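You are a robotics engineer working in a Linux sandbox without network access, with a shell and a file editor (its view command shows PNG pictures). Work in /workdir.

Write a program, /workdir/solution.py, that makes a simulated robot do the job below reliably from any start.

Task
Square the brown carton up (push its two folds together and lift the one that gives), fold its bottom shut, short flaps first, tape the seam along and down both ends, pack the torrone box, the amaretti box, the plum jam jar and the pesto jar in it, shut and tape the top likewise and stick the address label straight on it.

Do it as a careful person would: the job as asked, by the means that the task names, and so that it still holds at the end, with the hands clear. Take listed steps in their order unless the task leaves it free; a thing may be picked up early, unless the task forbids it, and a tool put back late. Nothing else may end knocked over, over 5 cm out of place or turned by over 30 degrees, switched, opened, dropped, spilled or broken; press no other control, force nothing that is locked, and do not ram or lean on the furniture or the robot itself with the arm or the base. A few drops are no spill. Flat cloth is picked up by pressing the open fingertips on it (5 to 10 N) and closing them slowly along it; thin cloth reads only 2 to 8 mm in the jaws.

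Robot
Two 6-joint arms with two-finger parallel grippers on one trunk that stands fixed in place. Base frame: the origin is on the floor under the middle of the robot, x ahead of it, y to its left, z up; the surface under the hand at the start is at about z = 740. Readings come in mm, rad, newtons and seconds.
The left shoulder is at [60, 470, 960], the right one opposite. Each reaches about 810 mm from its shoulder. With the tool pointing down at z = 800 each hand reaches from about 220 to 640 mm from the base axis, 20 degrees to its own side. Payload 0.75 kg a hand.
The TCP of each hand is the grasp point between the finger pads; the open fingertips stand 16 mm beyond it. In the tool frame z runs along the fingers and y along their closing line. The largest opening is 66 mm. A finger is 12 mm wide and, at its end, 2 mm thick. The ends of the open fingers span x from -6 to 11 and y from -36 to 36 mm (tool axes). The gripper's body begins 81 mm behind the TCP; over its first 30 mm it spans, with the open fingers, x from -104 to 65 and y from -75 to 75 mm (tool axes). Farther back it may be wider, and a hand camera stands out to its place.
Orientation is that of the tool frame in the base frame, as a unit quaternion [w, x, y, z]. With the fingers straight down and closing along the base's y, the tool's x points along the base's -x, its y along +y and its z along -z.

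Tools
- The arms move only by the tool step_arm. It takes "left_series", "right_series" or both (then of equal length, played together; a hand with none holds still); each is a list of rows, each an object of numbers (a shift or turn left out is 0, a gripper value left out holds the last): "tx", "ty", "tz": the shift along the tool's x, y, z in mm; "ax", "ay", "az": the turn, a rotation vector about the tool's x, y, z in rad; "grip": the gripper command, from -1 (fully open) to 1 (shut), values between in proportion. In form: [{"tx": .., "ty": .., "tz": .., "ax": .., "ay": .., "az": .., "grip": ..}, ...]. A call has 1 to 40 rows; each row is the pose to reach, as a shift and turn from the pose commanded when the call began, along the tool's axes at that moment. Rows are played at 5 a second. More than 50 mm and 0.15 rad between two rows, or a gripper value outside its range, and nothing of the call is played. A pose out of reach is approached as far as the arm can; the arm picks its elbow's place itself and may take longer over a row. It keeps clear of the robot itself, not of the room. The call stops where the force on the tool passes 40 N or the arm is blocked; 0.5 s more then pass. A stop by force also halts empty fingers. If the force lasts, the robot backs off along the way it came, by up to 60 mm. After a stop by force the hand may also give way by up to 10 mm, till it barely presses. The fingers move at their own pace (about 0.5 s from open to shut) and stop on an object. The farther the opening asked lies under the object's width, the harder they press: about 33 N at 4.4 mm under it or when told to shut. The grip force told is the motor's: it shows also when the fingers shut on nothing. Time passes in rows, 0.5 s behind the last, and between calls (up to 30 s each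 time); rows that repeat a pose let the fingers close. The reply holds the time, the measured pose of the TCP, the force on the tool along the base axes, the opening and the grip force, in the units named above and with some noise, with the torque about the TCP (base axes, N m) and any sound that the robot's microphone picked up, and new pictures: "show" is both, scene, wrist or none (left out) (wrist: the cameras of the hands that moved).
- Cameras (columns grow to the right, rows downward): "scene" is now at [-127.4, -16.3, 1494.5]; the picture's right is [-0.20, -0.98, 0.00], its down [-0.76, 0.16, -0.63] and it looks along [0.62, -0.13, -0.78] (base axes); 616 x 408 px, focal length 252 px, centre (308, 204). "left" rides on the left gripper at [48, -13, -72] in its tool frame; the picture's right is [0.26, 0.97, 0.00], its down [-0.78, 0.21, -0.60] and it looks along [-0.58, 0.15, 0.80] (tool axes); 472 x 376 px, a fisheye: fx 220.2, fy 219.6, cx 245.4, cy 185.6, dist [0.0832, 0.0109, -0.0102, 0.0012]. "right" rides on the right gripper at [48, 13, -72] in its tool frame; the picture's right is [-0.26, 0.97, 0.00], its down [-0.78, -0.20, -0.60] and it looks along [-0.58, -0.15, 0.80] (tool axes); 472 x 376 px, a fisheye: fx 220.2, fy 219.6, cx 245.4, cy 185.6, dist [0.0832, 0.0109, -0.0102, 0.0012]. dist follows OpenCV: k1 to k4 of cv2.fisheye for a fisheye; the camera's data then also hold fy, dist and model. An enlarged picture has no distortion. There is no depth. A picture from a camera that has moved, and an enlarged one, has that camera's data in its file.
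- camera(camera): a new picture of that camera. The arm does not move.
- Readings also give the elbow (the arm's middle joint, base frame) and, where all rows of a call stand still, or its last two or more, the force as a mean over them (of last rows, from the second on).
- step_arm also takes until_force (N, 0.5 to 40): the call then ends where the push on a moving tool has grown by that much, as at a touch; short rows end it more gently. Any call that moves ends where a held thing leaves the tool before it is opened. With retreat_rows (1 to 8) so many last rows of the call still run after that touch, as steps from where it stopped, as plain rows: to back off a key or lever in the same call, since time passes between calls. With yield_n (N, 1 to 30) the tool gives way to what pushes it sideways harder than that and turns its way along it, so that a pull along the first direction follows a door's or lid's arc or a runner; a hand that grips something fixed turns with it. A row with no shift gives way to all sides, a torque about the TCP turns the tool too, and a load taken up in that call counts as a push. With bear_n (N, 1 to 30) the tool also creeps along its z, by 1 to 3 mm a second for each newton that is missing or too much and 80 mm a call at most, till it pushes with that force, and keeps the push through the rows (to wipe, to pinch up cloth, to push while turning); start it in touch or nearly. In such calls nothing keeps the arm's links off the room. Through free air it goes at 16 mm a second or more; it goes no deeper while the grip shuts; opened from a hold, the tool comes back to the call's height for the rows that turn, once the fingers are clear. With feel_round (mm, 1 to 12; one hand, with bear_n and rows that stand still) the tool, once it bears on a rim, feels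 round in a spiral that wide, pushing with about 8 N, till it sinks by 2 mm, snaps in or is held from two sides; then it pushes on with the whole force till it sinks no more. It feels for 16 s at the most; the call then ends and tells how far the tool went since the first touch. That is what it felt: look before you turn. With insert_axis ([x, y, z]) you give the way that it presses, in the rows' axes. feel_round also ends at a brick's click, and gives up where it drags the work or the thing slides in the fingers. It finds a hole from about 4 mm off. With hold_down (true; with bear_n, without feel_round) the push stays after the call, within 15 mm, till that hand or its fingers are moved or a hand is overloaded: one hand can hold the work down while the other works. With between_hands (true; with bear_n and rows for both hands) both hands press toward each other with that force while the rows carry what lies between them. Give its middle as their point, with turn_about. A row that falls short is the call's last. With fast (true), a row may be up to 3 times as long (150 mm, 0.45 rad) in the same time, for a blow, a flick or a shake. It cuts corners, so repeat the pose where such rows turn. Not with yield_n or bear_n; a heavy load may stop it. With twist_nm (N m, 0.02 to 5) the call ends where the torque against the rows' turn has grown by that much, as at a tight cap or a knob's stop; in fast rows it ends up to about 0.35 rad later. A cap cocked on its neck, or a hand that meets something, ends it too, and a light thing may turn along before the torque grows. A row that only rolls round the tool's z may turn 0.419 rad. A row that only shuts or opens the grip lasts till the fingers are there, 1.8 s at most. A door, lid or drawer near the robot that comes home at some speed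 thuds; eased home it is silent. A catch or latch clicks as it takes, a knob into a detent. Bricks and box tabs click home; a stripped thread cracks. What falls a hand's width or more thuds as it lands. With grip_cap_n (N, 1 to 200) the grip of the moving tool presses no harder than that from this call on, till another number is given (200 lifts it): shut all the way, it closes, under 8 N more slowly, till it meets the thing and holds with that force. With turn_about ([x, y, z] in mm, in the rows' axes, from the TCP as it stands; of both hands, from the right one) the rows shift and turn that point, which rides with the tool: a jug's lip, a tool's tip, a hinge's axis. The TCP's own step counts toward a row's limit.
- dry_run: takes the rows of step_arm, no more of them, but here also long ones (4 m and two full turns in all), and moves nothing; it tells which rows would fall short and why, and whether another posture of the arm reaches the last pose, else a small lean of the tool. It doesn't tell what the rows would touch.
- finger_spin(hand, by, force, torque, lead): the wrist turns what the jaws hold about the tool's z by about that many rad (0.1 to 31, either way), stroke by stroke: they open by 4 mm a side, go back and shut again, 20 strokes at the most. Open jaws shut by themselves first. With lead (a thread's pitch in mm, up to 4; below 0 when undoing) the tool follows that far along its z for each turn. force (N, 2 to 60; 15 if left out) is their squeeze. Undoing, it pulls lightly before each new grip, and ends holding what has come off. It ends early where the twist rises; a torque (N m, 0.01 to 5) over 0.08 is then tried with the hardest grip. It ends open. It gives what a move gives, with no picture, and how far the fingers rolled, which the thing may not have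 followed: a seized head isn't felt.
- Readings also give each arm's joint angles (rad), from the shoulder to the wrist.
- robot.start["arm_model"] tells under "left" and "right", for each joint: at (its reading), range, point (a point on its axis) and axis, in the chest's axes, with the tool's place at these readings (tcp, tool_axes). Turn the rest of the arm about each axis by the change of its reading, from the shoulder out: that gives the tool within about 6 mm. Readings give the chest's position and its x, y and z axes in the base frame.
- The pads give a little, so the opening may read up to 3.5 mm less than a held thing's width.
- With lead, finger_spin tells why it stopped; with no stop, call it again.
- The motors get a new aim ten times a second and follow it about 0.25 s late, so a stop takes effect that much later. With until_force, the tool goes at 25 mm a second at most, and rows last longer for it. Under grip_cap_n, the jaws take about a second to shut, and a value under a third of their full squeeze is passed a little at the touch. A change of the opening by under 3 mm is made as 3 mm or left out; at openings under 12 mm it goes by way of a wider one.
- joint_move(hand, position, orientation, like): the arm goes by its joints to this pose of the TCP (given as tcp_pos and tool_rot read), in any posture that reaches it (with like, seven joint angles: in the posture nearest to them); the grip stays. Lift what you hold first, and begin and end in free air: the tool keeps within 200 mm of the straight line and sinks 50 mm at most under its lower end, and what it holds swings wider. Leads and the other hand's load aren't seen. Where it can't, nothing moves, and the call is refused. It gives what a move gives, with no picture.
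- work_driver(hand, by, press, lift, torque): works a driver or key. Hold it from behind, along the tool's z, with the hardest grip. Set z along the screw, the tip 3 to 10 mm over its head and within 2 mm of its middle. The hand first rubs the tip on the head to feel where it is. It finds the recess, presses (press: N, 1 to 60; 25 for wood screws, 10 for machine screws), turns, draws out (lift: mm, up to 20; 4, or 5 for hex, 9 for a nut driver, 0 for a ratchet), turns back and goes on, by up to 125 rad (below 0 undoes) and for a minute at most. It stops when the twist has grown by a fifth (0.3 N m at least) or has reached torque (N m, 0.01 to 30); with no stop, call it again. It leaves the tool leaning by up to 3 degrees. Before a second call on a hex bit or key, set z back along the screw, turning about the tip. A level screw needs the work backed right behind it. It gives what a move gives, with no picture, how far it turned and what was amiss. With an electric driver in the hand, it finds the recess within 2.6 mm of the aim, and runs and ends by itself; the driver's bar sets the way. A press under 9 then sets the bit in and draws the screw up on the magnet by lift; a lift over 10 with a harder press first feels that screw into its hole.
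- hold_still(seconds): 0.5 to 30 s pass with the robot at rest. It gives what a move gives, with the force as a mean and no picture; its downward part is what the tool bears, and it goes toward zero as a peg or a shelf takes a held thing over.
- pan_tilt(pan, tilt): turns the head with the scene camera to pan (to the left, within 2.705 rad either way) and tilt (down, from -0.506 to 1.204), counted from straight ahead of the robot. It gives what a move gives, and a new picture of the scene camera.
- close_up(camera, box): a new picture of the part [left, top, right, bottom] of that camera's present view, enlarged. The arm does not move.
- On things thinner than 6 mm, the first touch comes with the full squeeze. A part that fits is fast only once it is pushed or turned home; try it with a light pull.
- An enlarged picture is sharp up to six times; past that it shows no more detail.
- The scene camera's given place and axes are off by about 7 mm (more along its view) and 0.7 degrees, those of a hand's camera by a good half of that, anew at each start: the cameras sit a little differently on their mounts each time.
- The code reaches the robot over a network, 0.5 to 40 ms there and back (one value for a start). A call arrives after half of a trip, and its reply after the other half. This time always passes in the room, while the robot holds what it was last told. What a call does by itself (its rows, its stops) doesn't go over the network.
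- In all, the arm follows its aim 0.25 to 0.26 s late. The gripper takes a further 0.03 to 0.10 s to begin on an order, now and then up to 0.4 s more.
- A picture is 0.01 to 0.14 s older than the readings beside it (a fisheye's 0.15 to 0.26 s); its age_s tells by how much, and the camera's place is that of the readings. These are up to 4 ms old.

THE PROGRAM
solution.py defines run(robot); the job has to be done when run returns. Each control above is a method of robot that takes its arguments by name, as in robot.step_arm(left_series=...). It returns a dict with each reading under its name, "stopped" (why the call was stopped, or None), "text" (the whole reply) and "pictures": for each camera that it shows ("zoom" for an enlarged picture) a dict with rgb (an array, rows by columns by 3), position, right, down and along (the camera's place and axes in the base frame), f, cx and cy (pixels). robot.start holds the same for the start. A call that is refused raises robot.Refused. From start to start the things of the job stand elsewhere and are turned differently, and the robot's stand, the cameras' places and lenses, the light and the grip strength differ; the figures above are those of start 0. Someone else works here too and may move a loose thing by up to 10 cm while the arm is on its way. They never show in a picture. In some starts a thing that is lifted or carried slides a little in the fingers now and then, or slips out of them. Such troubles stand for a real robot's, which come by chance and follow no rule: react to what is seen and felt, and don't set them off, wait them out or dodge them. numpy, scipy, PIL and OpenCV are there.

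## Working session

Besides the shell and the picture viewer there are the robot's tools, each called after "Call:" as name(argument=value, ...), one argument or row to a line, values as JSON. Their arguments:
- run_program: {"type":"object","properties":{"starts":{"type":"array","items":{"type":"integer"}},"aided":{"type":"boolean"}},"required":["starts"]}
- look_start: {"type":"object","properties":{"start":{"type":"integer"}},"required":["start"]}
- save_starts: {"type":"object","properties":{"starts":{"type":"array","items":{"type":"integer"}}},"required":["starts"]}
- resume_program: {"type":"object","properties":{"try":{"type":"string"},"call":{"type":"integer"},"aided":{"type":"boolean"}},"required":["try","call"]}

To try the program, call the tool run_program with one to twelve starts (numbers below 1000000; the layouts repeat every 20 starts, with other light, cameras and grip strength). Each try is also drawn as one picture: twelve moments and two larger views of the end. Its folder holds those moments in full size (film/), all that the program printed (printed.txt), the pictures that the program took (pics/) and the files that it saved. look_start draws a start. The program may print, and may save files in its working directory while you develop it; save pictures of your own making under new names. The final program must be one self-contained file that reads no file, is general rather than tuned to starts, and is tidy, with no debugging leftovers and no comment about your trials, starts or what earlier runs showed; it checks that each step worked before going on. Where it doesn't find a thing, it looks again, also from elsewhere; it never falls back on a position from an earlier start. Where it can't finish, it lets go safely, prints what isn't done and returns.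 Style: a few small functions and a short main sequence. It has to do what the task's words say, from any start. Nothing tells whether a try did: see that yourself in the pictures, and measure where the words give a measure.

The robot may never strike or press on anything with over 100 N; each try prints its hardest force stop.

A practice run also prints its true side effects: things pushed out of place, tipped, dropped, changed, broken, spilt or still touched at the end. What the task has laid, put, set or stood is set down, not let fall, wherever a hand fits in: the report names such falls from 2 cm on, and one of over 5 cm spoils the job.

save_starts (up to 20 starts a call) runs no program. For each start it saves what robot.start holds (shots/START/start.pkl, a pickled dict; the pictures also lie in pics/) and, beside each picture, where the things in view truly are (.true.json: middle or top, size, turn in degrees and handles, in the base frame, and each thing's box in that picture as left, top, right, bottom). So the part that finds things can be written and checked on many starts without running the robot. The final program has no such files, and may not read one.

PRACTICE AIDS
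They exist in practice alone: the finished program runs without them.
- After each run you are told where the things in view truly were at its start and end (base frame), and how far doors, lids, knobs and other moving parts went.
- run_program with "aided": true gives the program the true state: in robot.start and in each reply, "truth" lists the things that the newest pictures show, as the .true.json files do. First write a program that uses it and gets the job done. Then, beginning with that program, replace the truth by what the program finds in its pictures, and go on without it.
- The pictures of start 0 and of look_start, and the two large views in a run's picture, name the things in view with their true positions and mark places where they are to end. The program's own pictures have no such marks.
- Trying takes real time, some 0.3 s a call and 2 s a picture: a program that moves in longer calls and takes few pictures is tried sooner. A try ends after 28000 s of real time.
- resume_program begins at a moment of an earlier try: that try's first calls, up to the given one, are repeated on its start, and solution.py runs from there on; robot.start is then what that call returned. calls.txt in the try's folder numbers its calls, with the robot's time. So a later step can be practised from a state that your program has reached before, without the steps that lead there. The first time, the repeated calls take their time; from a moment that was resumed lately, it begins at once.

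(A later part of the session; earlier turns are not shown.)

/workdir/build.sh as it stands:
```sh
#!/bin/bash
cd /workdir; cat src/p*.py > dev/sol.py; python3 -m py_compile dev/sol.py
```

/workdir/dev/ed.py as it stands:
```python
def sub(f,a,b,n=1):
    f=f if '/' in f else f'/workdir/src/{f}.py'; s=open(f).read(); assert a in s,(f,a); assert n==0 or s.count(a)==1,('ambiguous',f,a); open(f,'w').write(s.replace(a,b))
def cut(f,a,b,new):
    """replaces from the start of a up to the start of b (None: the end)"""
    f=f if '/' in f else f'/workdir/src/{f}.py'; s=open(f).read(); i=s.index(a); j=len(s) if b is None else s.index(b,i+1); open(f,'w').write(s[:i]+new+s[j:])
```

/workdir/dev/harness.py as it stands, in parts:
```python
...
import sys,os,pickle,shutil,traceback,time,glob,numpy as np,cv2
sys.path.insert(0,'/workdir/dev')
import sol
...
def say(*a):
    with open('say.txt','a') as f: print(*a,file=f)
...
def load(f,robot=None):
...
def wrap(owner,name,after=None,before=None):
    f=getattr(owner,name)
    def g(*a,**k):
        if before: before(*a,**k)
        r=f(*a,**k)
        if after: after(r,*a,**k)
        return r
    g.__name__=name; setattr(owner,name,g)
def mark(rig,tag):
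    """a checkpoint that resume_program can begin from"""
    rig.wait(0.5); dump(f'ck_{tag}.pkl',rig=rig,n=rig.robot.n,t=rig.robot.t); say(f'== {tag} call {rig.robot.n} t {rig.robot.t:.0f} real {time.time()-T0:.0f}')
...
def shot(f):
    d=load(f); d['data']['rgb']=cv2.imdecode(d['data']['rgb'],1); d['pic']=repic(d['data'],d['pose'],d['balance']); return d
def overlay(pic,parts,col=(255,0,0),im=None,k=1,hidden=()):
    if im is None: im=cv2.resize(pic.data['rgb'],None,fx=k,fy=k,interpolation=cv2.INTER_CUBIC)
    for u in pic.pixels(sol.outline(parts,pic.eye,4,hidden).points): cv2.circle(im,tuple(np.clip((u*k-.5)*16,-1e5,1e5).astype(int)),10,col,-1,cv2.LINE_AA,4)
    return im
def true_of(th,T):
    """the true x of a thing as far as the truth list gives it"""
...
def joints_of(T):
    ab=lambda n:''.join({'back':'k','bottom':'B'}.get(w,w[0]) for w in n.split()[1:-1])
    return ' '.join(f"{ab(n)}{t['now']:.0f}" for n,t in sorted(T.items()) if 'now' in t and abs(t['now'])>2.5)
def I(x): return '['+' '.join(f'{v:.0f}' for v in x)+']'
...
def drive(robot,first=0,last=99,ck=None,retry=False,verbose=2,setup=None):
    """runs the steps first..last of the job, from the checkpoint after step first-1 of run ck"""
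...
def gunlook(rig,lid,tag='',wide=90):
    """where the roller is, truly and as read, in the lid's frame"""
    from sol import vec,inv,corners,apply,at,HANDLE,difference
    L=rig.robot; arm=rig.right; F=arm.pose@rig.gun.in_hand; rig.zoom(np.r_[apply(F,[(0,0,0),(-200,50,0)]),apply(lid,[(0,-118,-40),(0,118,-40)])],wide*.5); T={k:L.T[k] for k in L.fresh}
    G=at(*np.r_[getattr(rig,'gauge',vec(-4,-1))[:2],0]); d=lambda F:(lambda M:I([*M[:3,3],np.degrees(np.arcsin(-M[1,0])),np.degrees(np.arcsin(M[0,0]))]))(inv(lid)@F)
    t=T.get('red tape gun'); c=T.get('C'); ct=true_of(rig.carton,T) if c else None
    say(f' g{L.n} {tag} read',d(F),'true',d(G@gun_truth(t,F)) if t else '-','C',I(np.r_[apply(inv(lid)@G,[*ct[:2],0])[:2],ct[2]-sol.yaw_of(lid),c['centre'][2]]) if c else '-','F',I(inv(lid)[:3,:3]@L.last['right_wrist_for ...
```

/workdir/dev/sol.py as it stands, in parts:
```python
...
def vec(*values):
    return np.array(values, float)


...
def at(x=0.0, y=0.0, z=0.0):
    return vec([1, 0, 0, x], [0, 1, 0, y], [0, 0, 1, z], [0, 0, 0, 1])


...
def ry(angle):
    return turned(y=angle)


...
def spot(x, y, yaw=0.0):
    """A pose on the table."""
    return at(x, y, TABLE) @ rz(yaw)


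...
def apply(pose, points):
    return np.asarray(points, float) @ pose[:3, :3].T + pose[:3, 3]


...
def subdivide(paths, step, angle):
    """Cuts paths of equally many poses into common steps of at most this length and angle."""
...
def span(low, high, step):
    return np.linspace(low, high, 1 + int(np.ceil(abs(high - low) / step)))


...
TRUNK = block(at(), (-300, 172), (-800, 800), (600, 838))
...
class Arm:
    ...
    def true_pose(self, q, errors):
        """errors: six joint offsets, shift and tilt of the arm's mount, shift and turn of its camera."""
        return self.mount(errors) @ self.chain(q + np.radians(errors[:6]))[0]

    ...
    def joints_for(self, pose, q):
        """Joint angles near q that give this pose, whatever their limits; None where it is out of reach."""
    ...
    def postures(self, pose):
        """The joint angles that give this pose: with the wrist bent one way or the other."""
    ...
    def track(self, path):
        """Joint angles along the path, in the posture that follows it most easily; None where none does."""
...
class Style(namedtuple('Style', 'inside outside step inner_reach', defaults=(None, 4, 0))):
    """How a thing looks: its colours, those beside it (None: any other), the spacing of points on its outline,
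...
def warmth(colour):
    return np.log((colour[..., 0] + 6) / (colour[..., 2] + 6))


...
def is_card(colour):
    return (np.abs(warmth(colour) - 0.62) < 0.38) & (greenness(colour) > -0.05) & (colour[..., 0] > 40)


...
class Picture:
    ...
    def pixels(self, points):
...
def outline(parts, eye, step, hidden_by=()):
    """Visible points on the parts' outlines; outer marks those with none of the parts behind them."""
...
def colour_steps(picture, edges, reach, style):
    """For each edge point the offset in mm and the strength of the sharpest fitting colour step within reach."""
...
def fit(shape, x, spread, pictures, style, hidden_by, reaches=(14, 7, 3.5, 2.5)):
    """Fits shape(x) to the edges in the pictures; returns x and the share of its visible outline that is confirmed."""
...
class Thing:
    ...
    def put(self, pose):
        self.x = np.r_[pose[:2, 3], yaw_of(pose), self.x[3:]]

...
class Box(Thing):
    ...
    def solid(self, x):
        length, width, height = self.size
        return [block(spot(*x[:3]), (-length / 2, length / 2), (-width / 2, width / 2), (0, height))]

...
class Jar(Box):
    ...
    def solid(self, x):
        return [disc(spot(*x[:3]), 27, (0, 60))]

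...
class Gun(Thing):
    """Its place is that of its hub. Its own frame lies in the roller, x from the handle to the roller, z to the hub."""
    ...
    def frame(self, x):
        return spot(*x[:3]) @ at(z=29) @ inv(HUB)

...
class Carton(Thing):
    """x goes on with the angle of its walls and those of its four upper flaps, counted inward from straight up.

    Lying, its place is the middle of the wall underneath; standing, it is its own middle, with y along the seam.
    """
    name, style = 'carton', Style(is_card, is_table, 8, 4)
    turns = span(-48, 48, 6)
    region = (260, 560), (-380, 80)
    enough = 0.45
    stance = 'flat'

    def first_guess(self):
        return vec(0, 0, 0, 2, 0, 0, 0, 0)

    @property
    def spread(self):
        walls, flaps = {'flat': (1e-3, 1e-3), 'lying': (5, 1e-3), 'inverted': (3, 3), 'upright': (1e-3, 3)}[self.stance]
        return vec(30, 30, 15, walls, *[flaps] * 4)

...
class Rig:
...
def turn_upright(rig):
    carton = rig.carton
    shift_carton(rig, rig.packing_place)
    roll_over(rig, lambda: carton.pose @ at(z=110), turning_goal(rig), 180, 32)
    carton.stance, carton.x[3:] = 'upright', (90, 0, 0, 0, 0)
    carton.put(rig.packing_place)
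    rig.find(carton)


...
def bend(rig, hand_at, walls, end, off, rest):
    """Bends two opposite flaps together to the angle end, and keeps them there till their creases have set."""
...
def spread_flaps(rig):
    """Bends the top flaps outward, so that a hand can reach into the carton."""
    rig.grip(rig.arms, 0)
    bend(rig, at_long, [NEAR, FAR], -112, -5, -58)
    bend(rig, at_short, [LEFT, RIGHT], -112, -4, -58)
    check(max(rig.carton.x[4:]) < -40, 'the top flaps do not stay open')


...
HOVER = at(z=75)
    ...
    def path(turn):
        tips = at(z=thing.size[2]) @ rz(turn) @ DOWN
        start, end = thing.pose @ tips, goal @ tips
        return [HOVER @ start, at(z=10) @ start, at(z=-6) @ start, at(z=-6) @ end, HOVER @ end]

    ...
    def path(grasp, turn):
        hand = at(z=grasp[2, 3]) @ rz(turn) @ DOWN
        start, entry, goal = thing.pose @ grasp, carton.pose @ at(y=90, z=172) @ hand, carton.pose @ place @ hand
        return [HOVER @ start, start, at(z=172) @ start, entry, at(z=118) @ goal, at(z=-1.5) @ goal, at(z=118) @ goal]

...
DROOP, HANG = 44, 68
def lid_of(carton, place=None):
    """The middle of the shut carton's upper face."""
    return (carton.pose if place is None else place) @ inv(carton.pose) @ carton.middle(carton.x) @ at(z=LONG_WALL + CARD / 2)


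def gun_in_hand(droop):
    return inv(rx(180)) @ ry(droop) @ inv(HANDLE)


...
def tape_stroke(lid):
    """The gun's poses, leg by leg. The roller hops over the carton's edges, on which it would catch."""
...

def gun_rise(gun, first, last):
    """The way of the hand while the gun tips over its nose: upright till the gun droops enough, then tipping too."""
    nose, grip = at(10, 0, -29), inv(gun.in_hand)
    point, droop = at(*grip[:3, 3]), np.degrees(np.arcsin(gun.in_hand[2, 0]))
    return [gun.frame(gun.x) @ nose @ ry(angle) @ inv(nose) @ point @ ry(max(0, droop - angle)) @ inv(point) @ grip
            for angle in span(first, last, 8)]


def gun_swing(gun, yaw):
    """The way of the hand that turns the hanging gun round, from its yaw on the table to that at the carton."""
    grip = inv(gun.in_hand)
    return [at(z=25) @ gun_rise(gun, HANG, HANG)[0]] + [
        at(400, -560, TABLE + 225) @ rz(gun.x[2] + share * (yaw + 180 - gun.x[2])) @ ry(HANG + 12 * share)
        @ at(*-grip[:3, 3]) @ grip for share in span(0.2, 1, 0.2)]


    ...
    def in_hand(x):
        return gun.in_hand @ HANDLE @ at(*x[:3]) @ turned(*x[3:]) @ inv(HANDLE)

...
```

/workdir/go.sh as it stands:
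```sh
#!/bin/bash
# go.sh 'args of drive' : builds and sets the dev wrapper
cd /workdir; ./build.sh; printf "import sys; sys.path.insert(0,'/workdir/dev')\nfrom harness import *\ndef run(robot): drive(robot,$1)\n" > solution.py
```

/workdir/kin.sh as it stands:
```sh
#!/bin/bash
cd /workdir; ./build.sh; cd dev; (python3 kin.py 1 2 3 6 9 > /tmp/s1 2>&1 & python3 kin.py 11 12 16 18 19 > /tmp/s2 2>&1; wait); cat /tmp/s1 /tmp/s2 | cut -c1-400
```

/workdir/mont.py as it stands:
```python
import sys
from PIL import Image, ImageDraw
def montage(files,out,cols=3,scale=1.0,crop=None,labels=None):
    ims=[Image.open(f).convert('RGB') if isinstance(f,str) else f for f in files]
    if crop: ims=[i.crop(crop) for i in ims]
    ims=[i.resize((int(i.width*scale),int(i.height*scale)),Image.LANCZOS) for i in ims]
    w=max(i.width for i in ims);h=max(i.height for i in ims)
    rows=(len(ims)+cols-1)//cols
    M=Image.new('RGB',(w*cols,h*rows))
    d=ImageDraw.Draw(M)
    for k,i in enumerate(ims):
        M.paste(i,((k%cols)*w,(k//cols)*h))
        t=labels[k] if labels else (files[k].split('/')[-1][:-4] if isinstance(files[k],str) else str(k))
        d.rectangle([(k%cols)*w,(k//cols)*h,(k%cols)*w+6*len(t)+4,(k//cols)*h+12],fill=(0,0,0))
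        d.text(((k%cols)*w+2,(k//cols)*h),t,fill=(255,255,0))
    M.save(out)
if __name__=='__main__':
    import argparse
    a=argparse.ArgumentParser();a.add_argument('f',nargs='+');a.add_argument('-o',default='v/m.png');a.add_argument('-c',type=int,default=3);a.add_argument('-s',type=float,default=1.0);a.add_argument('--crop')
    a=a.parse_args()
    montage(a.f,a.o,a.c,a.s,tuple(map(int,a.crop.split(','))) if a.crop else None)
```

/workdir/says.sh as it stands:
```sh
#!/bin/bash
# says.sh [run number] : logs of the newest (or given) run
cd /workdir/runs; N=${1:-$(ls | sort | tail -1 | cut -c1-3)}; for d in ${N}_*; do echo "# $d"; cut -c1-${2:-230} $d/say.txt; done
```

```bash
cd /workdir; cat dev/kin.py; cat > /tmp/t1.py <<'EOF'
import sys; sys.path.insert(0,'/workdir/dev')
from harness import *
from sol import *
rig=load('runs/070_start6/ck_6.pkl')['rig']; arm=rig.right; gun=rig.gun; c=rig.carton; c.put(spot(340,-204,34)); gun.in_hand=gun_in_hand(DROOP)
print(gun.x)
rise=gun_rise(gun,0,HANG); S=tape_stroke(lid_of(c))
parts=[('hover',[HOVER@rise[0]]),('rise',rise),('swing',gun_swing(gun,34))]+[(k,[p@inv(gun.in_hand) for p in v]) for k,v in S.items()]
for q in arm.postures(HOVER@rise[0]):
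  print('posture')
  for k,ps in parts:
    for p in ps:
        for pp in subdivide([[arm.true_pose(q,arm.errors),p]],40,12)[0]:
            n=arm.joints_for(pp,q)
            if n is None: break
            q=n
        if k!='rise' or p is ps[-1]: print(k,I(p[:3,3]),None if n is None else np.round(q,2).tolist(),'%.0f'%norm(apply(p,(0,0,-216))-arm.points[1]))
  break
EOF
python3 /tmp/t1.py
```

```text
"""python3 dev/kin.py LAYOUT.. : plays the job on a purely kinematic robot, and tells clearances and failures"""
from world import *
LINE=open('/workdir/dev/sol.py').read().split('def viewpoints')[0].count('\n')
class Fake:
    class Refused(Exception): pass
    joint=0
    def __init__(s,n):
        s.start=pickle.load(open(f'/workdir/shots/{n}/start.pkl','rb')); s.arm={h:Arm(h,s.start) for h in('left','right')}; s.t=0; s.n=0; s.near={}
    def reply(s):
        r={'stopped':None,'time':s.t}; s.n+=1
        for h,a in s.arm.items(): r.update({h+'_joint angles':np.insert(a.q,2,0),h+'_gripper_width':a.width})
        return r
    def watch(s,h):
        rig=s.rig; a=getattr(rig,h); a.q=s.arm[h].q; a.width=s.arm[h].width; P,t=a.body(a.q); o=rig.other(a); o.q=s.arm[o.name].q
        if not s.joint: s.near[h[0]+':bend']=min(s.near.get(h[0]+':bend',(1e9,0)),(abs(a.q[4])*50,next((f.lineno for f in traceback.extract_stack()[::-1] if f.filename.endswith('sol.py') and f.lineno>LINE),0)))
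        for name,parts in [('trunk',[TRUNK]),('table',[TABLE_TOP]),('arm',o.parts())]+[(th.name[:6],th.solid(th.x)) for th in rig.things() if th is not rig.carton]:
            k=h[0]+':'+name; s.near[k]=min(s.near.get(k,(1e9,0)),((gaps(P,parts)-t).min(),next((f.lineno for f in traceback.extract_stack()[::-1] if f.filename.endswith('sol.py') and f.lineno>LINE),0)))
    def step_arm(s,**k):
        R={h:k[h+'_series'] for h in s.arm if h+'_series' in k}; n=len(next(iter(R.values()))); assert n<=40 and all(len(r)==n for r in R.values())
        base={h:s.arm[h].tcp(s.arm[h].command) for h in R}; last={h:np.zeros(6) for h in R}
        for i in range(n):
            for h in R:
                a=s.arm[h]; r=R[h][i]; a.mass,a.load=getattr(s.rig,h).mass,getattr(s.rig,h).load; l=last[h]
                v=last[h]=vec(*[r.get(x,0) for x in('tx','ty','tz','ax','ay','az')]); assert norm((v-l)[:3])<=50 and norm(difference(turned(*np.degrees(v[3:])),turned(*np.degrees(l[3:])))[1])<=8.59,('row too long',v-l)
                if 'grip' in r: a.width=33*(1-r['grip']); a.width=s.grab(h) if a.width<1 else a.width; continue
                q=a.joints_for(base[h]@at(*v[:3])@turned(*np.degrees(v[3:]))@TIP,a.command); assert q is not None,'out of reach'
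                a.command=q; a.q=np.clip(a.q,q-a.lead(q,1),q-a.lead(q,-1))
            if i%3==0 or i==n-1: [s.watch(h) for h in R]
        s.t+=n/5+.7; return s.reply()
    def grab(s,h):
        p=s.arm[h].pose[:3,3]
        for th in (s.rig.gun,*s.rig.goods):
            if th.x is not None and gaps(p[None],th.solid(th.x))[0]<0: return th.thickness-1
        return 0
    def joint_move(s,hand,position,orientation,like):
        a=s.arm[hand]; a.command=vec(*like)[JOINTS]; a.q=a.command-a.lead(a.command,0); s.t+=2.5; s.joint=1; s.watch(hand); s.joint=0; return s.reply()
    def hold_still(s,seconds): s.t+=seconds; return s.reply()
def fake_find(s,t):
    if t is s.carton and t.stance=='lying': t.x[3]=38 if t.x[3]<12 else 38.5 if t.x[3]==38 else 88
    return 0
Rig.find=fake_find; Rig.look_near=lambda *a:True; sol.measure_gun=lambda rig:0
Rig.find=fake_find
for name in ('check_tape','check_label','check_packed'): setattr(sol,name,lambda *a:0)
def lenient(ok,what):
    if not any(w in what for w in('give','do not hold')): check(ok,what)
sol.check=lenient
for n in map(int,sys.argv[1:]):
    F=Fake(n); rig=F.rig=world(n,F); rig.gun_home=rig.gun.pose; choose_places(rig); rig.rest(); t0=time.time(); out=[]
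    for k,(name,step,*a) in enumerate(job(rig)[1:],1):
        F.near={}; t=F.t
        try: step(rig,*a)
        except (Trouble,AssertionError) as e: out.append(f'FAIL {k} {name}: {e} @'+' '.join(f'{f.name}:{f.lineno}' for f in traceback.extract_tb(e.__traceback__)[1:-1])); break
        own=a[0].name[:6] if a and isinstance(a[0],Thing) else 'tape g' if 'tape' in name else 'label' if 'label' in name else ''
        low=' '.join(f'{c}={v:.0f}@{l}' for c,(v,l) in F.near.items() if (v<-10 and 'tape' not in name if 'table' in c else v<8) and c[2:]!=own)
        if low and k>1: out.append(f'[{k} {low}]')
        if k==5 and 'V' in os.environ: out.append(str([th.x[:3].round().astype(int).tolist() for th in (rig.gun,*rig.goods)]).replace(' ',''))
    print(n,f'sim {F.t:.0f}s {F.n} calls cpu {time.time()-t0:.0f}s',' '.join(out),flush=True)
[ 499.9 -537.7   14.9]
posture
hover [432 -583 838] [-0.29, 0.27, 1.93, -0.03, 0.88, 2.69] 400
rise [568 -546 927] None 618
swing [568 -546 952] None 625
swing [400 -560 965] [-0.02, 0.14, 1.73, -0.41, 1.49, 2.32] 443
swing [400 -560 965] [0.05, -0.04, 1.98, -0.56, 1.19, 1.82] 385
swing [400 -560 965] [-0.03, -0.26, 2.22, -0.54, 0.79, 1.14] 323
swing [400 -560 965] [-0.32, -0.35, 2.31, 0.18, 0.56, -0.27] 298
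swing [400 -560 965] [-0.58, -0.18, 2.17, 0.67, 0.95, -1.44] 336
come [544 -496 1041] [-0.46, 0.44, 1.38, 1.1, 1.56, -0.67] 504
come [533 -479 913] [-0.46, 0.69, 1.55, 1.21, 1.54, -0.87] 473
up [512 -448 913] [-0.42, 0.61, 1.72, 1.24, 1.48, -0.94] 441
up [512 -448 961] [-0.42, 0.5, 1.7, 1.24, 1.52, -0.83] 444
onto [522 -462 970] [-0.43, 0.52, 1.63, 1.22, 1.53, -0.8] 459
onto [503 -435 1061] [-0.34, 0.16, 1.67, 1.05, 1.37, -0.75] 450
onto [429 -325 1140] [0.23, -0.36, 1.83, 0.34, 0.9, -0.36] 414
half [429 -325 1117] [0.23, -0.37, 1.92, 0.36, 0.83, -0.39] 396
half [372 -241 1119] [0.68, -0.42, 1.95, -0.11, 0.77, 0.21] 387
along [295 -126 1122] [1.23, -0.24, 1.79, -0.61, 0.97, 0.86] 422
over [256 -69 1138] [1.49, 0.04, 1.47, -0.88, 1.34, 0.86] 484
over [203 10 1097] [1.68, 0.5, 1.08, -1.12, 1.66, 0.71] 544
over [181 42 1033] [1.73, 0.77, 0.92, -1.25, 1.76, 0.61] 562
down [195 22 1033] [1.72, 0.67, 1.1, -1.24, 1.71, 0.68] 540
down [195 22 987] [1.72, 0.72, 1.17, -1.22, 1.67, 0.8] 531
cut [227 -25 1043] [1.62, 0.31, 1.48, -1.04, 1.41, 0.99] 481
leave [202 11 1050] [1.66, 0.44, 1.26, -1.02, 1.5, 0.94] 518
leave [219 -14 1159] [1.61, 0.28, 1.09, -0.93, 1.55, 0.76] 543
back [296 -128 1180] [1.26, -0.2, 1.56, -0.62, 1.18, 0.72] 469
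back [503 -435 1154] [-0.25, -0.02, 1.47, 0.76, 1.3, -0.65] 488
```

```bash
cd /workdir; cat > /tmp/e2.py <<'EOF'
import sys; sys.path.insert(0,'/workdir/dev')
from ed import *
cut('p9','def gun_rise','def gun_swing','''def gun_rise(gun, first, last):
    """The way of the hand while the gun tips over its nose: upright till the gun droops enough, then tipping too."""
    nose, grip = at(10, 0, -29), inv(gun.in_hand)
    point, droop = at(*grip[:3, 3]), np.degrees(np.arcsin(gun.in_hand[2, 0]))
    return [gun.frame(gun.x) @ at(-4 * max(0, angle - droop)) @ nose @ ry(angle) @ inv(nose)
            @ point @ ry(max(0, droop - angle)) @ inv(point) @ grip for angle in span(first, last, 8)]


''')
EOF
python3 /tmp/e2.py; ./kin.sh
cat > solution.py <<'EOF'
import sys; sys.path.insert(0,'/workdir/dev')
from harness import *
def setup(rig):
    def after(r,rig):
        M=rig.gun.in_hand; say('   in hand',I(sol.inv(M)[:3,3]),I([np.degrees(np.arcsin(M[2,0])),np.degrees(np.arcsin(M[1,0]))])); gunlook(rig,sol.lid_of(rig.carton),'measured')
    wrap(sol,'measure_gun',after)
    wrap(sol,'lay_gun_down',before=lambda rig:mark(rig,'taped'))
def run(robot): drive(robot,7,9,ck='070_start6 060_start19',verbose=2,setup=setup)
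EOF
```

```text
1 sim 291s 127 calls cpu 3s FAIL 7 tape the bottom: the right arm cannot reach its work @tape_seam:1624 take_gun:1576 take:1373 travel:870 lenient:45
2 sim 956s 390 calls cpu 14s [9 l:trunk=5@1297] [16 l:bend=8@1297]
3 sim 951s 386 calls cpu 13s [9 l:trunk=5@1297] [16 l:bend=8@1297]
6 sim 946s 385 calls cpu 13s [9 l:trunk=5@1297] [16 l:bend=8@1297]
9 sim 948s 385 calls cpu 13s [9 l:trunk=5@1297] [16 l:bend=8@1297]
11 sim 957s 388 calls cpu 13s [9 l:trunk=5@1297] [16 l:bend=8@1297] [18 l:trunk=0@1669]
12 sim 941s 382 calls cpu 12s [16 l:bend=8@1297]
16 sim 943s 384 calls cpu 13s [9 l:trunk=5@1297] [16 l:bend=8@1297]
18 sim 947s 383 calls cpu 13s 
19 sim 958s 389 calls cpu 13s [9 l:trunk=5@1297] [16 l:bend=8@1297]
```

```bash
cd /workdir; cat > /tmp/t1.py <<'EOF'
import sys; sys.path.insert(0,'/workdir/dev')
from harness import *
from sol import *
for n in range(20):
    import json
    T=json.load(open(glob.glob(f'shots/{n}/pics/*scene*.true.json')[0])); T=T if isinstance(T,list) else T.get('things',T)
    g=[t for t in T if 'gun' in t['name']]
    print(n,I(true_of(Gun(),{'red tape gun':g[0]})) if g else None,end='; ')
rig=load('runs/070_start6/ck_6.pkl')['rig']; arm=rig.right; gun=rig.gun; c=rig.carton; gun.in_hand=gun_in_hand(DROOP)
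print()
for yaw in(-30,0,15,30,50):
  print(yaw,end=': ')
  for y in(-300,-400,-500,-600,-700,-800):
    ok=[]
    for x in range(340,660,20):
        gun.x=vec(x,y,yaw); r=gun_rise(gun,0,HANG)
        if arm.track([HOVER@r[0],*r,*gun_swing(gun,34)]) is not None: ok.append(x)
    print(y,(ok[0],ok[-1]) if ok else None,end=' ')
  print()
EOF
python3 /tmp/t1.py
```

```text
0 None; 1 None; 2 None; 3 None; 4 None; 5 None; 6 None; 7 None; 8 None; 9 None; 10 None; 11 None; 12 None; 13 [443 -486 29]; 14 None; 15 None; 16 None; 17 None; 18 None; 19 None; 
-30: -300 None -400 None -500 None -600 None -700 None -800 (340, 460) 
0: -300 None -400 None -500 None -600 (340, 560) -700 (340, 520) -800 (340, 460) 
15: -300 None -400 None -500 (340, 560) -600 (340, 560) -700 (340, 520) -800 (340, 460) 
30: -300 (540, 540) -400 (340, 560) -500 (340, 580) -600 (340, 560) -700 (340, 520) -800 (340, 480) 
50: -300 (340, 540) -400 (340, 560) -500 (340, 580) -600 (340, 560) -700 (340, 540) -800 (340, 500) 
```

Call:
resume_program(
  try="070_start6",
  call=315,
  aided=true,
)

```text
start 6: the program ran to its end; ended at 670 s after 149 calls; force stops 0; side effects: none; picture: runs/079_start6/film.png
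truly, at the start (base frame, mm): brown carton middle [372.0, -134.0, 742.0], turned -99.0 degrees; torrone box middle [318.0, 86.0, 755.0], turned -98.0 degrees; brown carton inside top [323.0, -126.0, 823.0], turned -99.0 degrees; amaretti box middle [368.0, 254.0, 758.0], turned 61.0 degrees; plum jam jar middle [399.0, 83.0, 770.0], turned -1.0 degrees; pesto jar middle [232.0, 165.0, 770.0], turned -177.0 degrees; address label middle [506.0, 173.0, 815.0], turned -90.0 degrees; brown carton left wall middle [377.0, -99.0, 748.0], turned to 2.0 degrees (shut 90.0, open 0.0); brown carton left bottom flap middle [286.0, -85.0, 748.0], turned to 0.0 degrees (shut 90.0, open 0.0); brown carton front bottom flap middle [277.0, -119.0, 742.0], turned to 0.0 degrees (shut 90.0, open 0.0); brown carton left top flap middle [469.0, -113.0, 748.0], turned to 0.0 degrees (shut 90.0, open 0.0); label feeder middle [532.0, 173.0, 777.0], turned -90.0 degrees; brown carton front top flap middle [467.0, -148.0, 742.0], turned to 0.0 degrees (shut 90.0, open 0.0); brown carton back wall middle [348.0, -292.0, 751.0], turned to 178.0 degrees (shut 90.0, open 0.0); brown carton back bottom flap middle [253.0, -277.0, 751.0], turned to 0.0 degrees (shut 90.0, open 0.0); brown carton back top flap middle [443.0, -306.0, 751.0], turned to 0.0 degrees (shut 90.0, open 0.0)
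truly, at the end (base frame, mm): brown carton middle [421.0, 16.0, 797.0], turned -87.0 degrees; torrone box middle [587.0, 442.0, 755.0], turned -180.0 degrees; brown carton inside top [340.0, 12.0, 748.0], turned -87.0 degrees; amaretti box middle [427.0, 442.0, 758.0], turned 3.0 degrees; plum jam jar middle [585.0, 352.0, 770.0], turned -1.0 degrees; pesto jar middle [302.0, 443.0, 770.0], turned -172.0 degrees; address label middle [506.0, 173.0, 815.0], turned -90.0 degrees; brown carton right top flap middle [349.0, -146.0, 865.0], turned to -66.9 degrees (shut 90.0, open 0.0); brown carton left top flap middle [330.0, 162.0, 865.0], turned to -66.6 degrees (shut 90.0, open 0.0); brown carton right wall middle [346.0, -108.0, 797.0], turned to 87.6 degrees (shut 90.0, open 0.0); brown carton left wall middle [334.0, 125.0, 797.0], turned to 87.6 degrees (shut 90.0, open 0.0); brown carton back top flap middle [223.0, -1.0, 872.0], turned to -61.7 degrees (shut 90.0, open 0.0); brown carton front top flap middle [458.0, 18.0, 871.0], turned to -63.8 degrees (shut 90.0, open 0.0); brown carton right bottom flap middle [342.0, -68.0, 746.0], turned to 90.8 degrees (shut 90.0, open 0.0); brown carton left bottom flap middle [338.0, 85.0, 747.0], turned to 91.3 degrees (shut 90.0, open 0.0); label feeder middle [532.0, 173.0, 777.0], turned -90.0 degrees
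truly, parts that move: brown carton left wall turns from 90 (shut) to 0 (open) degrees: 2 at the start, 2 to 87.6 on the way, 87.6 at the end; brown carton left bottom flap turns from 90 (shut) to 0 (open) degrees: 0 at the start, 0 to 94.8 on the way, 91.3 at the end; brown carton front bottom flap turns from 90 (shut) to 0 (open) degrees: 0 at the start, 0 to 90.3 on the way, 90.1 at the end; brown carton left top flap turns from 90 (shut) to 0 (open) degrees: 0 at the start, -111.4 to 0 on the way, -66.6 at the end; brown carton front top flap turns from 90 (shut) to 0 (open) degrees: 0 at the start, -107.5 to 0.2 on the way, -63.8 at the end; brown carton back wall turns from 90 (shut) to 0 (open) degrees: 178 at the start, 92.4 to 178 on the way, 92.4 at the end; brown carton back bottom flap turns from 90 (shut) to 0 (open) degrees: 0 at the start, 0 to 90.4 on the way, 90.3 at the end; brown carton back top flap turns from 90 (shut) to 0 (open) degrees: 0 at the start, -103.9 to 0.9 on the way, -61.7 at the end
```

```bash
cd /workdir; ./says.sh
```

```text
# 079_start6
   316 head carton 0.65 [340 17 -4 88 52 98 50 96] err[-5 -2 -0] kB53 k92 fB53 lB95 l88 rB94 r88
   324 head carton 0.63 [340 17 -4 88 51 99 50 96] err[-5 -2 -0] kB53 k92 fB53 lB95 l88 rB94 r88
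   331 head carton 0.62 [338 -204 35 88 53 100 50 95] err[-4 -2 1] kB53 k92 fB53 lB95 l88 rB94 r88
   332 head tape gu 0.67 [493 -537 15]  
   337 hand tape gu 0.92 [492 -537 15] err[-7 3 -0] 
   339 hand tape gu 0.87 [494 -540 16] err[-5 0 1] 
   in hand [-179 35 -9] [46 -2]
 g350 measured read [-2 -195 24 -53 1] true [-3 -192 27 -54 -0] C [0 2 -1 876] F [-5 8 -6] w21.8 kB53 fB53 
   355 head carton 0.71 [338 -204 35 88 53 100 50 95] err[-4 -2 1] kB53 k92 fB53 lB95 l88 rB94 r88
   360 head carton 0.85 [338 -204 35 88 90 90 90 90] err[-4 -2 1] kB90 k92 fB90 lB95 l88 rB94
   in hand [-185 34 -7] [46 -2]
 g368 measured read [2 -111 17 -3 -0] true [-1 -106 16 -4 -2] C [0 2 -1 876] F [2 -1 -8] w21.8 kB90 fB90 
   in hand [-186 34 -2] [43 -1]
 g380 measured read [-4 143 -12 64 -3] true [-4 144 -14 64 -2] C [0 2 -1 876] F [-5 -12 -5] w21.8 kB90 fB90 
   in hand [-185 35 -7] [45 1]
 g388 measured read [2 -187 63 -22 2] true [0 -185 61 -22 1] C [0 2 -1 876] F [-4 6 -7] w21.8 kB90 fB90 
== taped call 389 t 524 real 178
== 7 call 396 t 547 real 204
   397 head carton 0.76 [338 -204 35 88 86 89 85 90] err[-4 -2 1] kB90 k92 fB90 lB95 rB94 r88
   403 head carton 0.76 [337 -204 35 87 82 89 84 90] err[-4 -2 1] kB90 k92 fB90 lB95 l88 rB94 r88
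   410 head carton 0.60 [330 10 1 87 84 89 85 90] err[-5 -2 0] kB90 k92 fB90 lB95 l88 rB94 r88
   421 head carton 0.60 [330 10 1 87 85 90 89 91] err[-5 -1 0] kB90 k92 fB90 lB95 l88 rB94 r88
   429 head carton 0.70 [335 8 -1 90 2 1 -1 -1] err[-5 -5 0] k92 lB92 l88 rB92 r88
== 8 call 430 t 601 real 263
   438 head carton 0.76 [335 8 -1 90 2 1 -1 -0] err[-5 -5 0] k92 fB90 lB92 l88 rB92 r88
   445 head carton 0.56 [334 10 4 90 -62 1 -61 -0] err[-5 -4 -0] kt-62 k92 ft-64 lB91 l88 r88
   448 head carton 0.53 [335 10 4 90 -62 1 -61 -1] err[-5 -4 -0] kt-62 k92 ft-64 lB91 l88 rB91 r88
   455 head carton MISS 0.38 [335 10 4 90 -62 -58 -61 -58]  kt-62 ft-64 lB91 lt-67 l88 rB91 rt-67 r88
   457 head carton MISS 0.38 [335 10 4 90 -62 -58 -61 -58]  kt-62 ft-64 lB91 lt-67 l88 rB91 rt-67 r88
   458 head carton MISS 0.37 [330 10 2 90 -62 -58 -61 -58]  kt-62 ft-64 lB91 lt-67 l88 rB91 rt-67 r88
   461 head carton MISS 0.37 [335 10 4 90 -62 -58 -61 -58]  kt-62 ft-64 lB91 lt-67 l88 rB91 rt-67 r88
   462 head carton MISS 0.37 [330 10 4 90 -62 -58 -61 -58]  kt-62 ft-64 lB91 lt-67 l88 rB91 rt-67 r88
FAIL 9 Trouble('the carton is not to be seen') call 463 @spread_flaps:1320 bend:1301 find:951 check:25
```

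```bash
cd /workdir; cat dev/pics.py; cat > /tmp/t2.py <<'EOF'
import sys; sys.path.insert(0,'/workdir/dev')
from harness import *
ims=[]
for n in (397,421,429,455):
    d=shot(f'runs/079_start6/shots/{n:04d}.pkl'); rig=d['rig']; c=rig.carton
    ims.append(d['data']['rgb'] if n<425 else overlay(d['pic'],c.solid(c.x)))
cv2.imwrite('v/a.png',np.vstack([np.hstack(ims[:2]),np.hstack(ims[2:])])[...,::-1])
EOF
python3 /tmp/t2.py; cat src/p3.py
```

```text
"""pics.py RUN cols scale N.. : montage of a run's shots -> v/a.png"""
import sys; sys.path[:0]=['/workdir/dev','/workdir']
from harness import *
from mont import montage
from PIL import Image
run=glob.glob(f'/workdir/runs/{sys.argv[1]}*')[0]; N=[int(a) for a in sys.argv[4:]]
montage([Image.fromarray(shot(f'{run}/shots/{n:04d}.pkl')['data']['rgb']) for n in N],'/workdir/v/a.png',int(sys.argv[2]),float(sys.argv[3]),labels=list(map(str,N)))
# -------------------------------------------------------------------------------------------------------- vision

TABLE_COLOUR = vec(120, 148, 168)
Edges = namedtuple('Edges', 'owner local points outward outer')


class Style(namedtuple('Style', 'inside outside step inner_reach', defaults=(None, 4, 0))):
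    """How a thing looks: its colours, those beside it (None: any other), the spacing of points on its outline,
    and within what reach the edges between its own parts are trusted."""

    def around(self, colour):
        return self.outside(colour) if self.outside else anything(colour) & ~self.inside(colour)


def warmth(colour):
    return np.log((colour[..., 0] + 6) / (colour[..., 2] + 6))


def greenness(colour):
    return np.log((colour[..., 1] + 6) / np.sqrt((colour[..., 0] + 6) * (colour[..., 2] + 6)))


def is_table(colour):
    return (np.abs(warmth(colour) + 0.44) < 0.26) & (greenness(colour) > -0.02) & (colour[..., 2] > 60)


def off_table(colour):
    return anything(colour) & ~is_table(colour)


def is_card(colour):
    return (np.abs(warmth(colour) - 0.62) < 0.38) & (greenness(colour) > -0.05) & (colour[..., 0] > 40)


def is_red(colour):
    return (warmth(colour) > 0.45) & (greenness(colour) < -0.2 * warmth(colour))


def is_orange(colour):
    return (warmth(colour) > 0.5) & (np.abs(greenness(colour)) < 0.25 * warmth(colour))


def is_blue(colour):
    return (warmth(colour) < -0.25) & (greenness(colour) < -0.02) & (colour[..., 2] > 60)


def is_white(colour):
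    return (np.abs(warmth(colour) - 0.05) < 0.2) & (colour.min(-1) > 140)


def is_lid(colour):
    return (warmth(colour) > -0.16) & (colour[..., 1] > 70)


def anything(colour):
    return np.isfinite(colour[..., 0])


class Picture:
    """A picture with its camera's place; fix corrects the place that the robot told."""

    def __init__(self, data, fix, balance=1.0):
        self.data, self.balance = data, balance
        self.told = axes(data['right'], data['down'], data['along'], data['position'])
        self.pose = fix @ self.told

    @cached_property
    def image(self):
        return cv2.GaussianBlur((self.data['rgb'] * self.balance).astype(np.float32), (0, 0), 0.7)

    @property
    def eye(self):
        return self.pose[:3, 3]

    def pixels(self, points):
        x, y, z = np.moveaxis((points - self.eye) @ self.pose[:3, :3], -1, 0)
        data, scale = self.data, 1 / np.maximum(z, 1e-3)
        if data.get('model') == 'fisheye':
            radius = np.hypot(x, y) + 1e-9
            angle = np.minimum(np.arctan2(radius, z), 1.5)
            scale = angle * np.polyval([*data['dist'][::-1], 1], angle ** 2) / radius
        return np.stack([data['cx'] + data['f'] * x * scale, data['cy'] + data.get('fy', data['f']) * y * scale], -1)

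    def colours(self, points):
        """The colours at which a table of points is seen; NaN outside the picture."""
        pixels = (self.pixels(points) - 0.5).astype(np.float32)
        return cv2.remap(self.image, pixels, None, cv2.INTER_LINEAR, borderValue=(np.nan,) * 3)

    def from_above(self, xs, ys, z=TABLE):
        return self.colours(np.stack(np.broadcast_arrays(xs[:, None], ys, z), -1))


@cache
def prism(sides):
    """Face normals of the prism whose faces lie at distance 1, and its edges with the two faces of each."""
    angles = np.arange(sides) * 2 * np.pi / sides
    normals = np.r_[np.c_[np.cos(angles), np.sin(angles), 0 * angles], [(0, 0, 1), (0, 0, -1)]]
    corners = apply(rz(180 / sides), normals[:sides]) / np.cos(np.pi / sides)
    top, bottom, edges = corners + (0, 0, 1), corners - (0, 0, 1), []
    for i in range(sides):
        edges += [(top[i - 1], top[i], i, sides), (bottom[i - 1], bottom[i], i, sides + 1),
                  (top[i], bottom[i], i, (i + 1) % sides)]
    return normals, edges


def first_hit(eye, points, parts):
    """Share of the way from the eye to each point at which a part is first met; inf where none is."""
    hit = np.full(len(points), np.inf)
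    for pose, half, sides in parts:
        faces = pose[:3, :3] / half @ prism(sides)[0].T
        slope = (points - eye) @ faces + 1e-12
        share = (1 - (eye - pose[:3, 3]) @ faces) / slope
        near, far = np.where(slope < 0, share, 0).max(1), np.where(slope > 0, share, np.inf).min(1)
        hit = np.where(near < far, np.minimum(hit, near), hit)
    return hit


def on_parts(parts, owner, local):
    poses = vec(*(part.pose for part in parts))[owner]
    return np.einsum('nij,nj->ni', poses[:, :3, :3], local) + poses[:, :3, 3]


def outline(parts, eye, step, hidden_by=()):
    """Visible points on the parts' outlines; outer marks those with none of the parts behind them."""
    found = []
    for number, (pose, half, sides) in enumerate(parts):
        normals, edges = prism(sides)
        view = apply(inv(pose), eye)
        facing = normals @ (view / half) > 1
        for a, b, one, other in edges:
            a, b = a * half, b * half
            if facing[one] != facing[other] and (sides > 4 or norm(b - a) > 6):
                count = 1 + int(norm(b - a) / step)
                out = unit(np.cross(b - a, a - view))
                out = pose[:3, :3] @ out * np.sign(out @ a)
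                found += [(number, a + (b - a) * (i + 0.5) / count, out) for i in range(count)]
    owner, local, outward = map(np.array, zip(*found))
    points = on_parts(parts, owner, local)
    hit = first_hit(eye, points + 0.3 * outward, parts)
    outer = np.isinf(hit) & np.isinf(first_hit(eye, points + 5 * outward, parts))
    seen = (hit > 1) & (first_hit(eye, points, hidden_by) > 1)
    return Edges(owner[seen], local[seen], points[seen], outward[seen], outer[seen])


def colour_steps(picture, edges, reach, style):
    """For each edge point the offset in mm and the strength of the sharpest fitting colour step within reach."""
    check(len(edges.points), 'a thing is hidden')
    quarter = np.median(norm(edges.points - picture.eye, axis=1)) / picture.data['f'] / 4
    count = 10 + int(max(6, reach / quarter))
    offsets = np.arange(-count, count + 1) * quarter
    colours = picture.colours(edges.points[:, None] + offsets[:, None] * edges.outward[:, None])
    within, beyond = colours[:, :-20], colours[:, 20:]
    strength = np.sum((colours[:, 7:-13] - colours[:, 13:-7]) * unit(within - beyond + 1e-3), 2)
    fitting = style.inside(within) & np.where(edges.outer[:, None], style.around(beyond), style.inside(beyond))
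    strength = np.where(fitting & np.isfinite(strength), strength, 0)
    return offsets[10:-10][strength.argmax(1)], strength.max(1)


def edge_planes(picture, parts, reach, style, hidden_by=()):
    """The edges found near the parts' outline, each as the normal of a plane through the camera, in its axes."""
    edges = outline(parts, picture.eye, style.step, hidden_by)
    offset, strength = colour_steps(picture, edges, reach, style)
    good = (strength > 4) & (edges.outer | (reach < style.inner_reach))
    rays = edges.points - picture.eye
    normals = edges.outward - rays * (offset / np.sum(rays ** 2, 1))[:, None]
    return edges.owner[good], edges.local[good], normals[good] @ picture.pose[:3, :3]


def plane_misses(pose, parts, owner, local, normals):
    return np.sum((on_parts(parts, owner, local) - pose[:3, 3]) @ pose[:3, :3] * normals, 1)


def robust_solve(misses, x, prior, spread, scale):
    """A few Gauss-Newton steps in which misses beyond scale count less and less."""
    for _ in range(3):
        now = misses(x)
        slopes = vec(*(misses(x + nudge) - now for nudge in 0.01 * np.eye(len(x)))) / 0.01
        weighted = slopes / (1 + (now / scale) ** 2)
        x = x - np.linalg.solve(weighted @ slopes.T + np.diag(spread ** -2.0),
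                                weighted @ now + (x - prior) / spread ** 2)
    return x


def fit(shape, x, spread, pictures, style, hidden_by, reaches=(14, 7, 3.5, 2.5)):
    """Fits shape(x) to the edges in the pictures; returns x and the share of its visible outline that is confirmed."""
    def misses(x):
        parts = shape(x)
        return np.concatenate([plane_misses(picture.pose, parts, *planes) for picture, planes in zip(pictures, found)])

    prior = x
    for reach in reaches:
        found = [edge_planes(picture, shape(x), reach, style, hidden_by) for picture in pictures]
        x = robust_solve(misses, x, prior, spread, reach / 4)
    confirmed, expected = 0, 0
    for picture in pictures:
        edges = outline(shape(x), picture.eye, style.step, hidden_by)
        offset, strength = colour_steps(picture, edges, 4, style)
        confirmed += np.sum(edges.outer & (strength > 4) & (np.abs(offset) < 2.5))
        expected += np.sum(edges.outer & anything(picture.colours(edges.points[None])[0]))
    return x, confirmed / max(expected, 25)


def sweep(picture, shape, trials, places, style):
    """Tries the shape in each trial state at all these places, and returns the state in which its outline suits best."""
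    options = []
    for trial in trials:
        edges = outline(shape(np.r_[places.mean(0), trial]), picture.eye, 2 * style.step)
        points, outward = edges.points[edges.outer], edges.outward[edges.outer] * style.step
        moved = points + np.c_[places - places.mean(0), np.zeros(len(places))][:, None]
        score = np.mean([style.inside(picture.colours(moved - margin * outward))
                         & style.around(picture.colours(moved + margin * outward)) for margin in (0.75, 1.75)], (0, 2))
        options.append((score.max(), np.r_[places[score.argmax()], trial]))
    return max(options, key=lambda option: option[0])[1]
```

View /workdir/v/a.png

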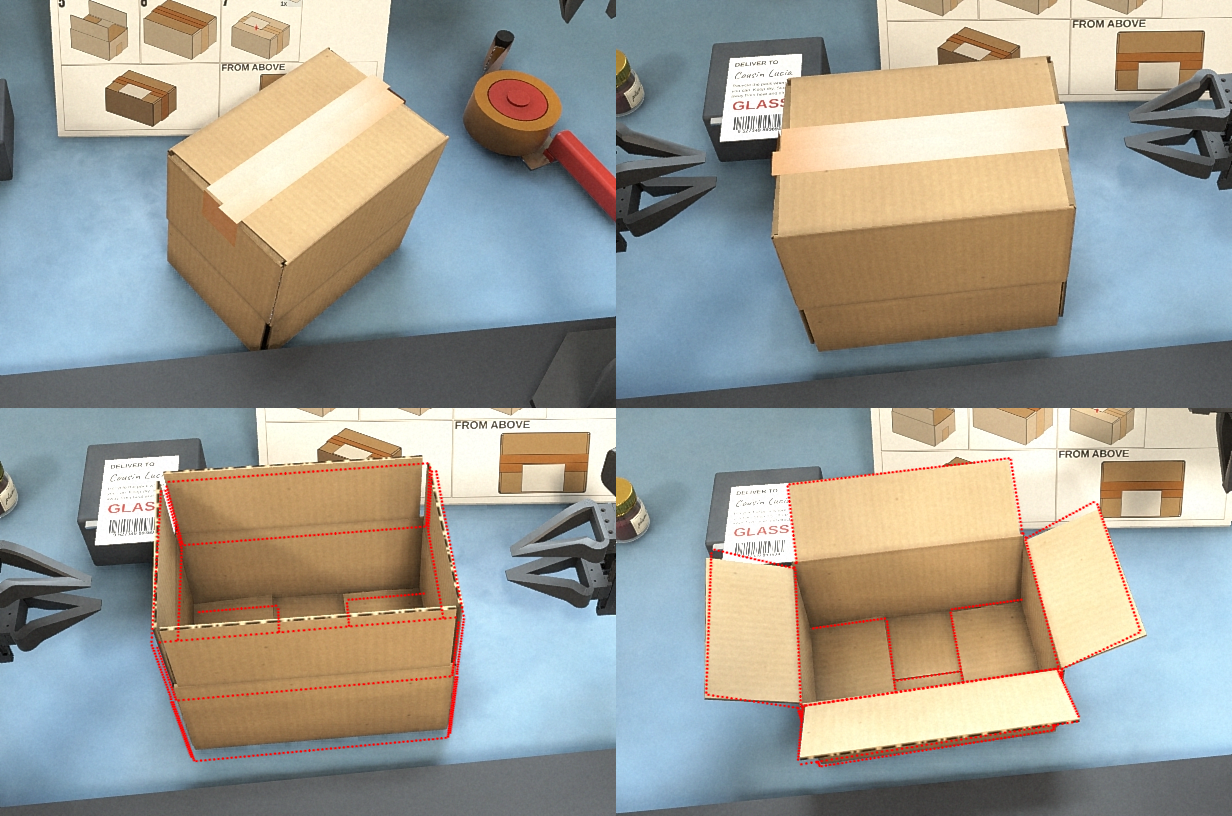

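```bash
cd /workdir; cat > /tmp/e2.py <<'EOF'
import sys; sys.path.insert(0,'/workdir/dev')
from ed import *
sub('p3','def is_red(colour)','''def is_lit_card(colour):
    return is_card(colour) | (warmth(colour) > 0.08) & (colour[..., 0] > 200)


def is_red(colour)''')
sub('p4',"""    name, style = 'carton', Style(is_card, is_table, 8, 4)
""","""    name = 'carton'
""")
sub('p4',"""    @property
    def spread(self):
        walls""","""    @property
    def style(self):
        return Style(is_card if self.stance == 'flat' else is_lit_card, is_table, 8, 4)

    @property
    def spread(self):
        walls""")
EOF
python3 /tmp/e2.py; ./build.sh; cat > /tmp/t2.py <<'EOF'
import sys; sys.path.insert(0,'/workdir/dev')
from harness import *
from sol import *
for n in (316,331,397,421,429,445,455):
    d=shot(f'runs/079_start6/shots/{n:04d}.pkl'); rig=d['rig']; c=rig.carton; hid=[TRUNK,*rig.left.parts(),*rig.right.parts()]
    for st in (Style(is_card,is_table,8,4),c.style,c.style._replace(outside=None)):
        x,sh=fit(c.visible,c.x,c.spread,[d['pic']],st,hid); print(n,I(x),'%.2f'%sh,end=' | ')
    print(I(true_of(c,d['T'])),joints_of(d['T']))
E=outline(c.solid(x),d['pic'].eye,8,hid); o,s=colour_steps(d['pic'],E,4,c.style); im=cv2.resize(d['data']['rgb'],None,fx=1.5,fy=1.5)
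for u,oo,ss,out in zip(d['pic'].pixels(E.points),o,s,E.outer):
    if out: cv2.circle(im,tuple((u*1.5).astype(int)),2,(0,255,0) if ss>4 and abs(oo)<2.5 else (0,0,255) if ss>4 else (255,0,0),-1)
cv2.imwrite('v/a.png',im[...,::-1])
EOF
python3 /tmp/t2.py
```

```text
316 [340 17 -4 88 52 98 50 96] 0.65 | 316 [340 16 -4 88 52 97 50 96] 0.65 | 316 [340 16 -4 88 52 97 52 96] 0.87 | [346 18 -4] kB53 k92 fB53 lB95 l88 rB94 r88
331 [338 -204 35 88 53 100 50 95] 0.62 | 331 [338 -204 35 88 53 100 50 95] 0.62 | 331 [338 -204 35 88 53 97 50 95] 0.80 | [342 -202 34] kB53 k92 fB53 lB95 l88 rB94 r88
397 [338 -204 35 88 86 89 85 90] 0.76 | 397 [338 -204 35 88 88 89 87 90] 0.73 | 397 [338 -204 35 88 88 89 86 90] 0.78 | [342 -202 34] kB90 k92 fB90 lB95 rB94 r88
421 [330 10 1 87 85 90 89 91] 0.60 | 421 [330 9 1 87 82 90 82 91] 0.62 | 421 [330 10 1 87 82 89 81 91] 0.74 | [335 11 1] kB90 k92 fB90 lB95 l88 rB94 r88
429 [335 8 -1 90 2 1 -1 -1] 0.70 | 429 [335 8 -1 90 2 1 -1 -1] 0.70 | 429 [335 8 -0 90 2 2 -0 -2] 0.84 | [340 12 -1] k92 lB92 l88 rB92 r88
445 [334 10 4 90 -62 1 -61 -0] 0.55 | 445 [334 10 4 90 -60 1 -61 -0] 0.63 | 445 [334 11 4 90 -60 1 -61 0] 0.70 | [339 14 4] kt-62 k92 ft-64 lB91 l88 r88
455 [335 10 3 90 -62 -61 -61 -62] 0.38 | 455 [335 9 3 90 -59 -63 -61 -63] 0.55 | 455 [335 10 4 90 -60 -62 -61 -66] 0.75 | [339 12 3] kt-62 ft-64 lB91 lt-67 l88 rB91 rt-67 r88
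```

View /workdir/v/a.png

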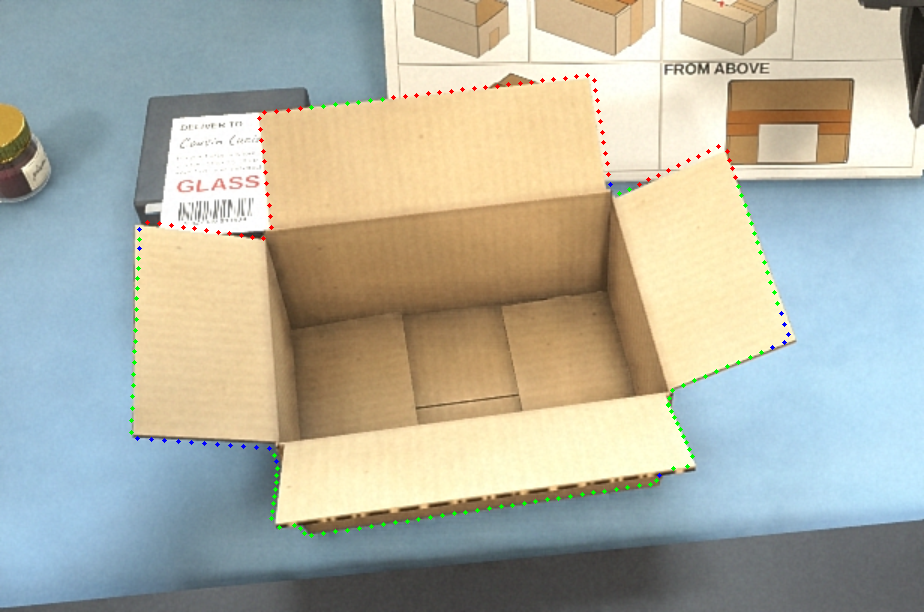

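```bash
cd /workdir; cat > /tmp/e2.py <<'EOF'
import sys; sys.path.insert(0,'/workdir/dev')
from ed import *
sub('p4',"return Style(is_card if self.stance == 'flat' else is_lit_card, is_table, 8, 4)","return Style(is_card, is_table, 8, 4) if self.stance in ('flat', 'lying') else Style(is_lit_card, None, 8, 4)")
sub('p4',"""        walls, flaps = {'flat': (1e-3, 1e-3), 'lying': (5, 1e-3), 'inverted': (3, 3), 'upright': (1e-3, 3)}[self.stance]""","""        walls, flaps = {'flat': (1e-3, 1e-3), 'lying': (5, 1e-3)}.get(self.stance, (3, 3))""")
sub('p7',"'upright', (90, 0, 0, 0, 0)","'upright', (180 - carton.x[3], 0, 0, 0, 0)")
sub('p7',"""    bend(rig, at_long, [NEAR, FAR], -112, -5, -58)
    bend(rig, at_short, [LEFT, RIGHT], -112, -4, -58)""","""    bend(rig, at_long, [NEAR, FAR], -112, -5, -61)
    bend(rig, at_short, [LEFT, RIGHT], -112, -4, -65)""")
EOF
python3 /tmp/e2.py; ./go.sh "9,19,ck='079_start6',verbose=2"
```

```text
(no output)
```

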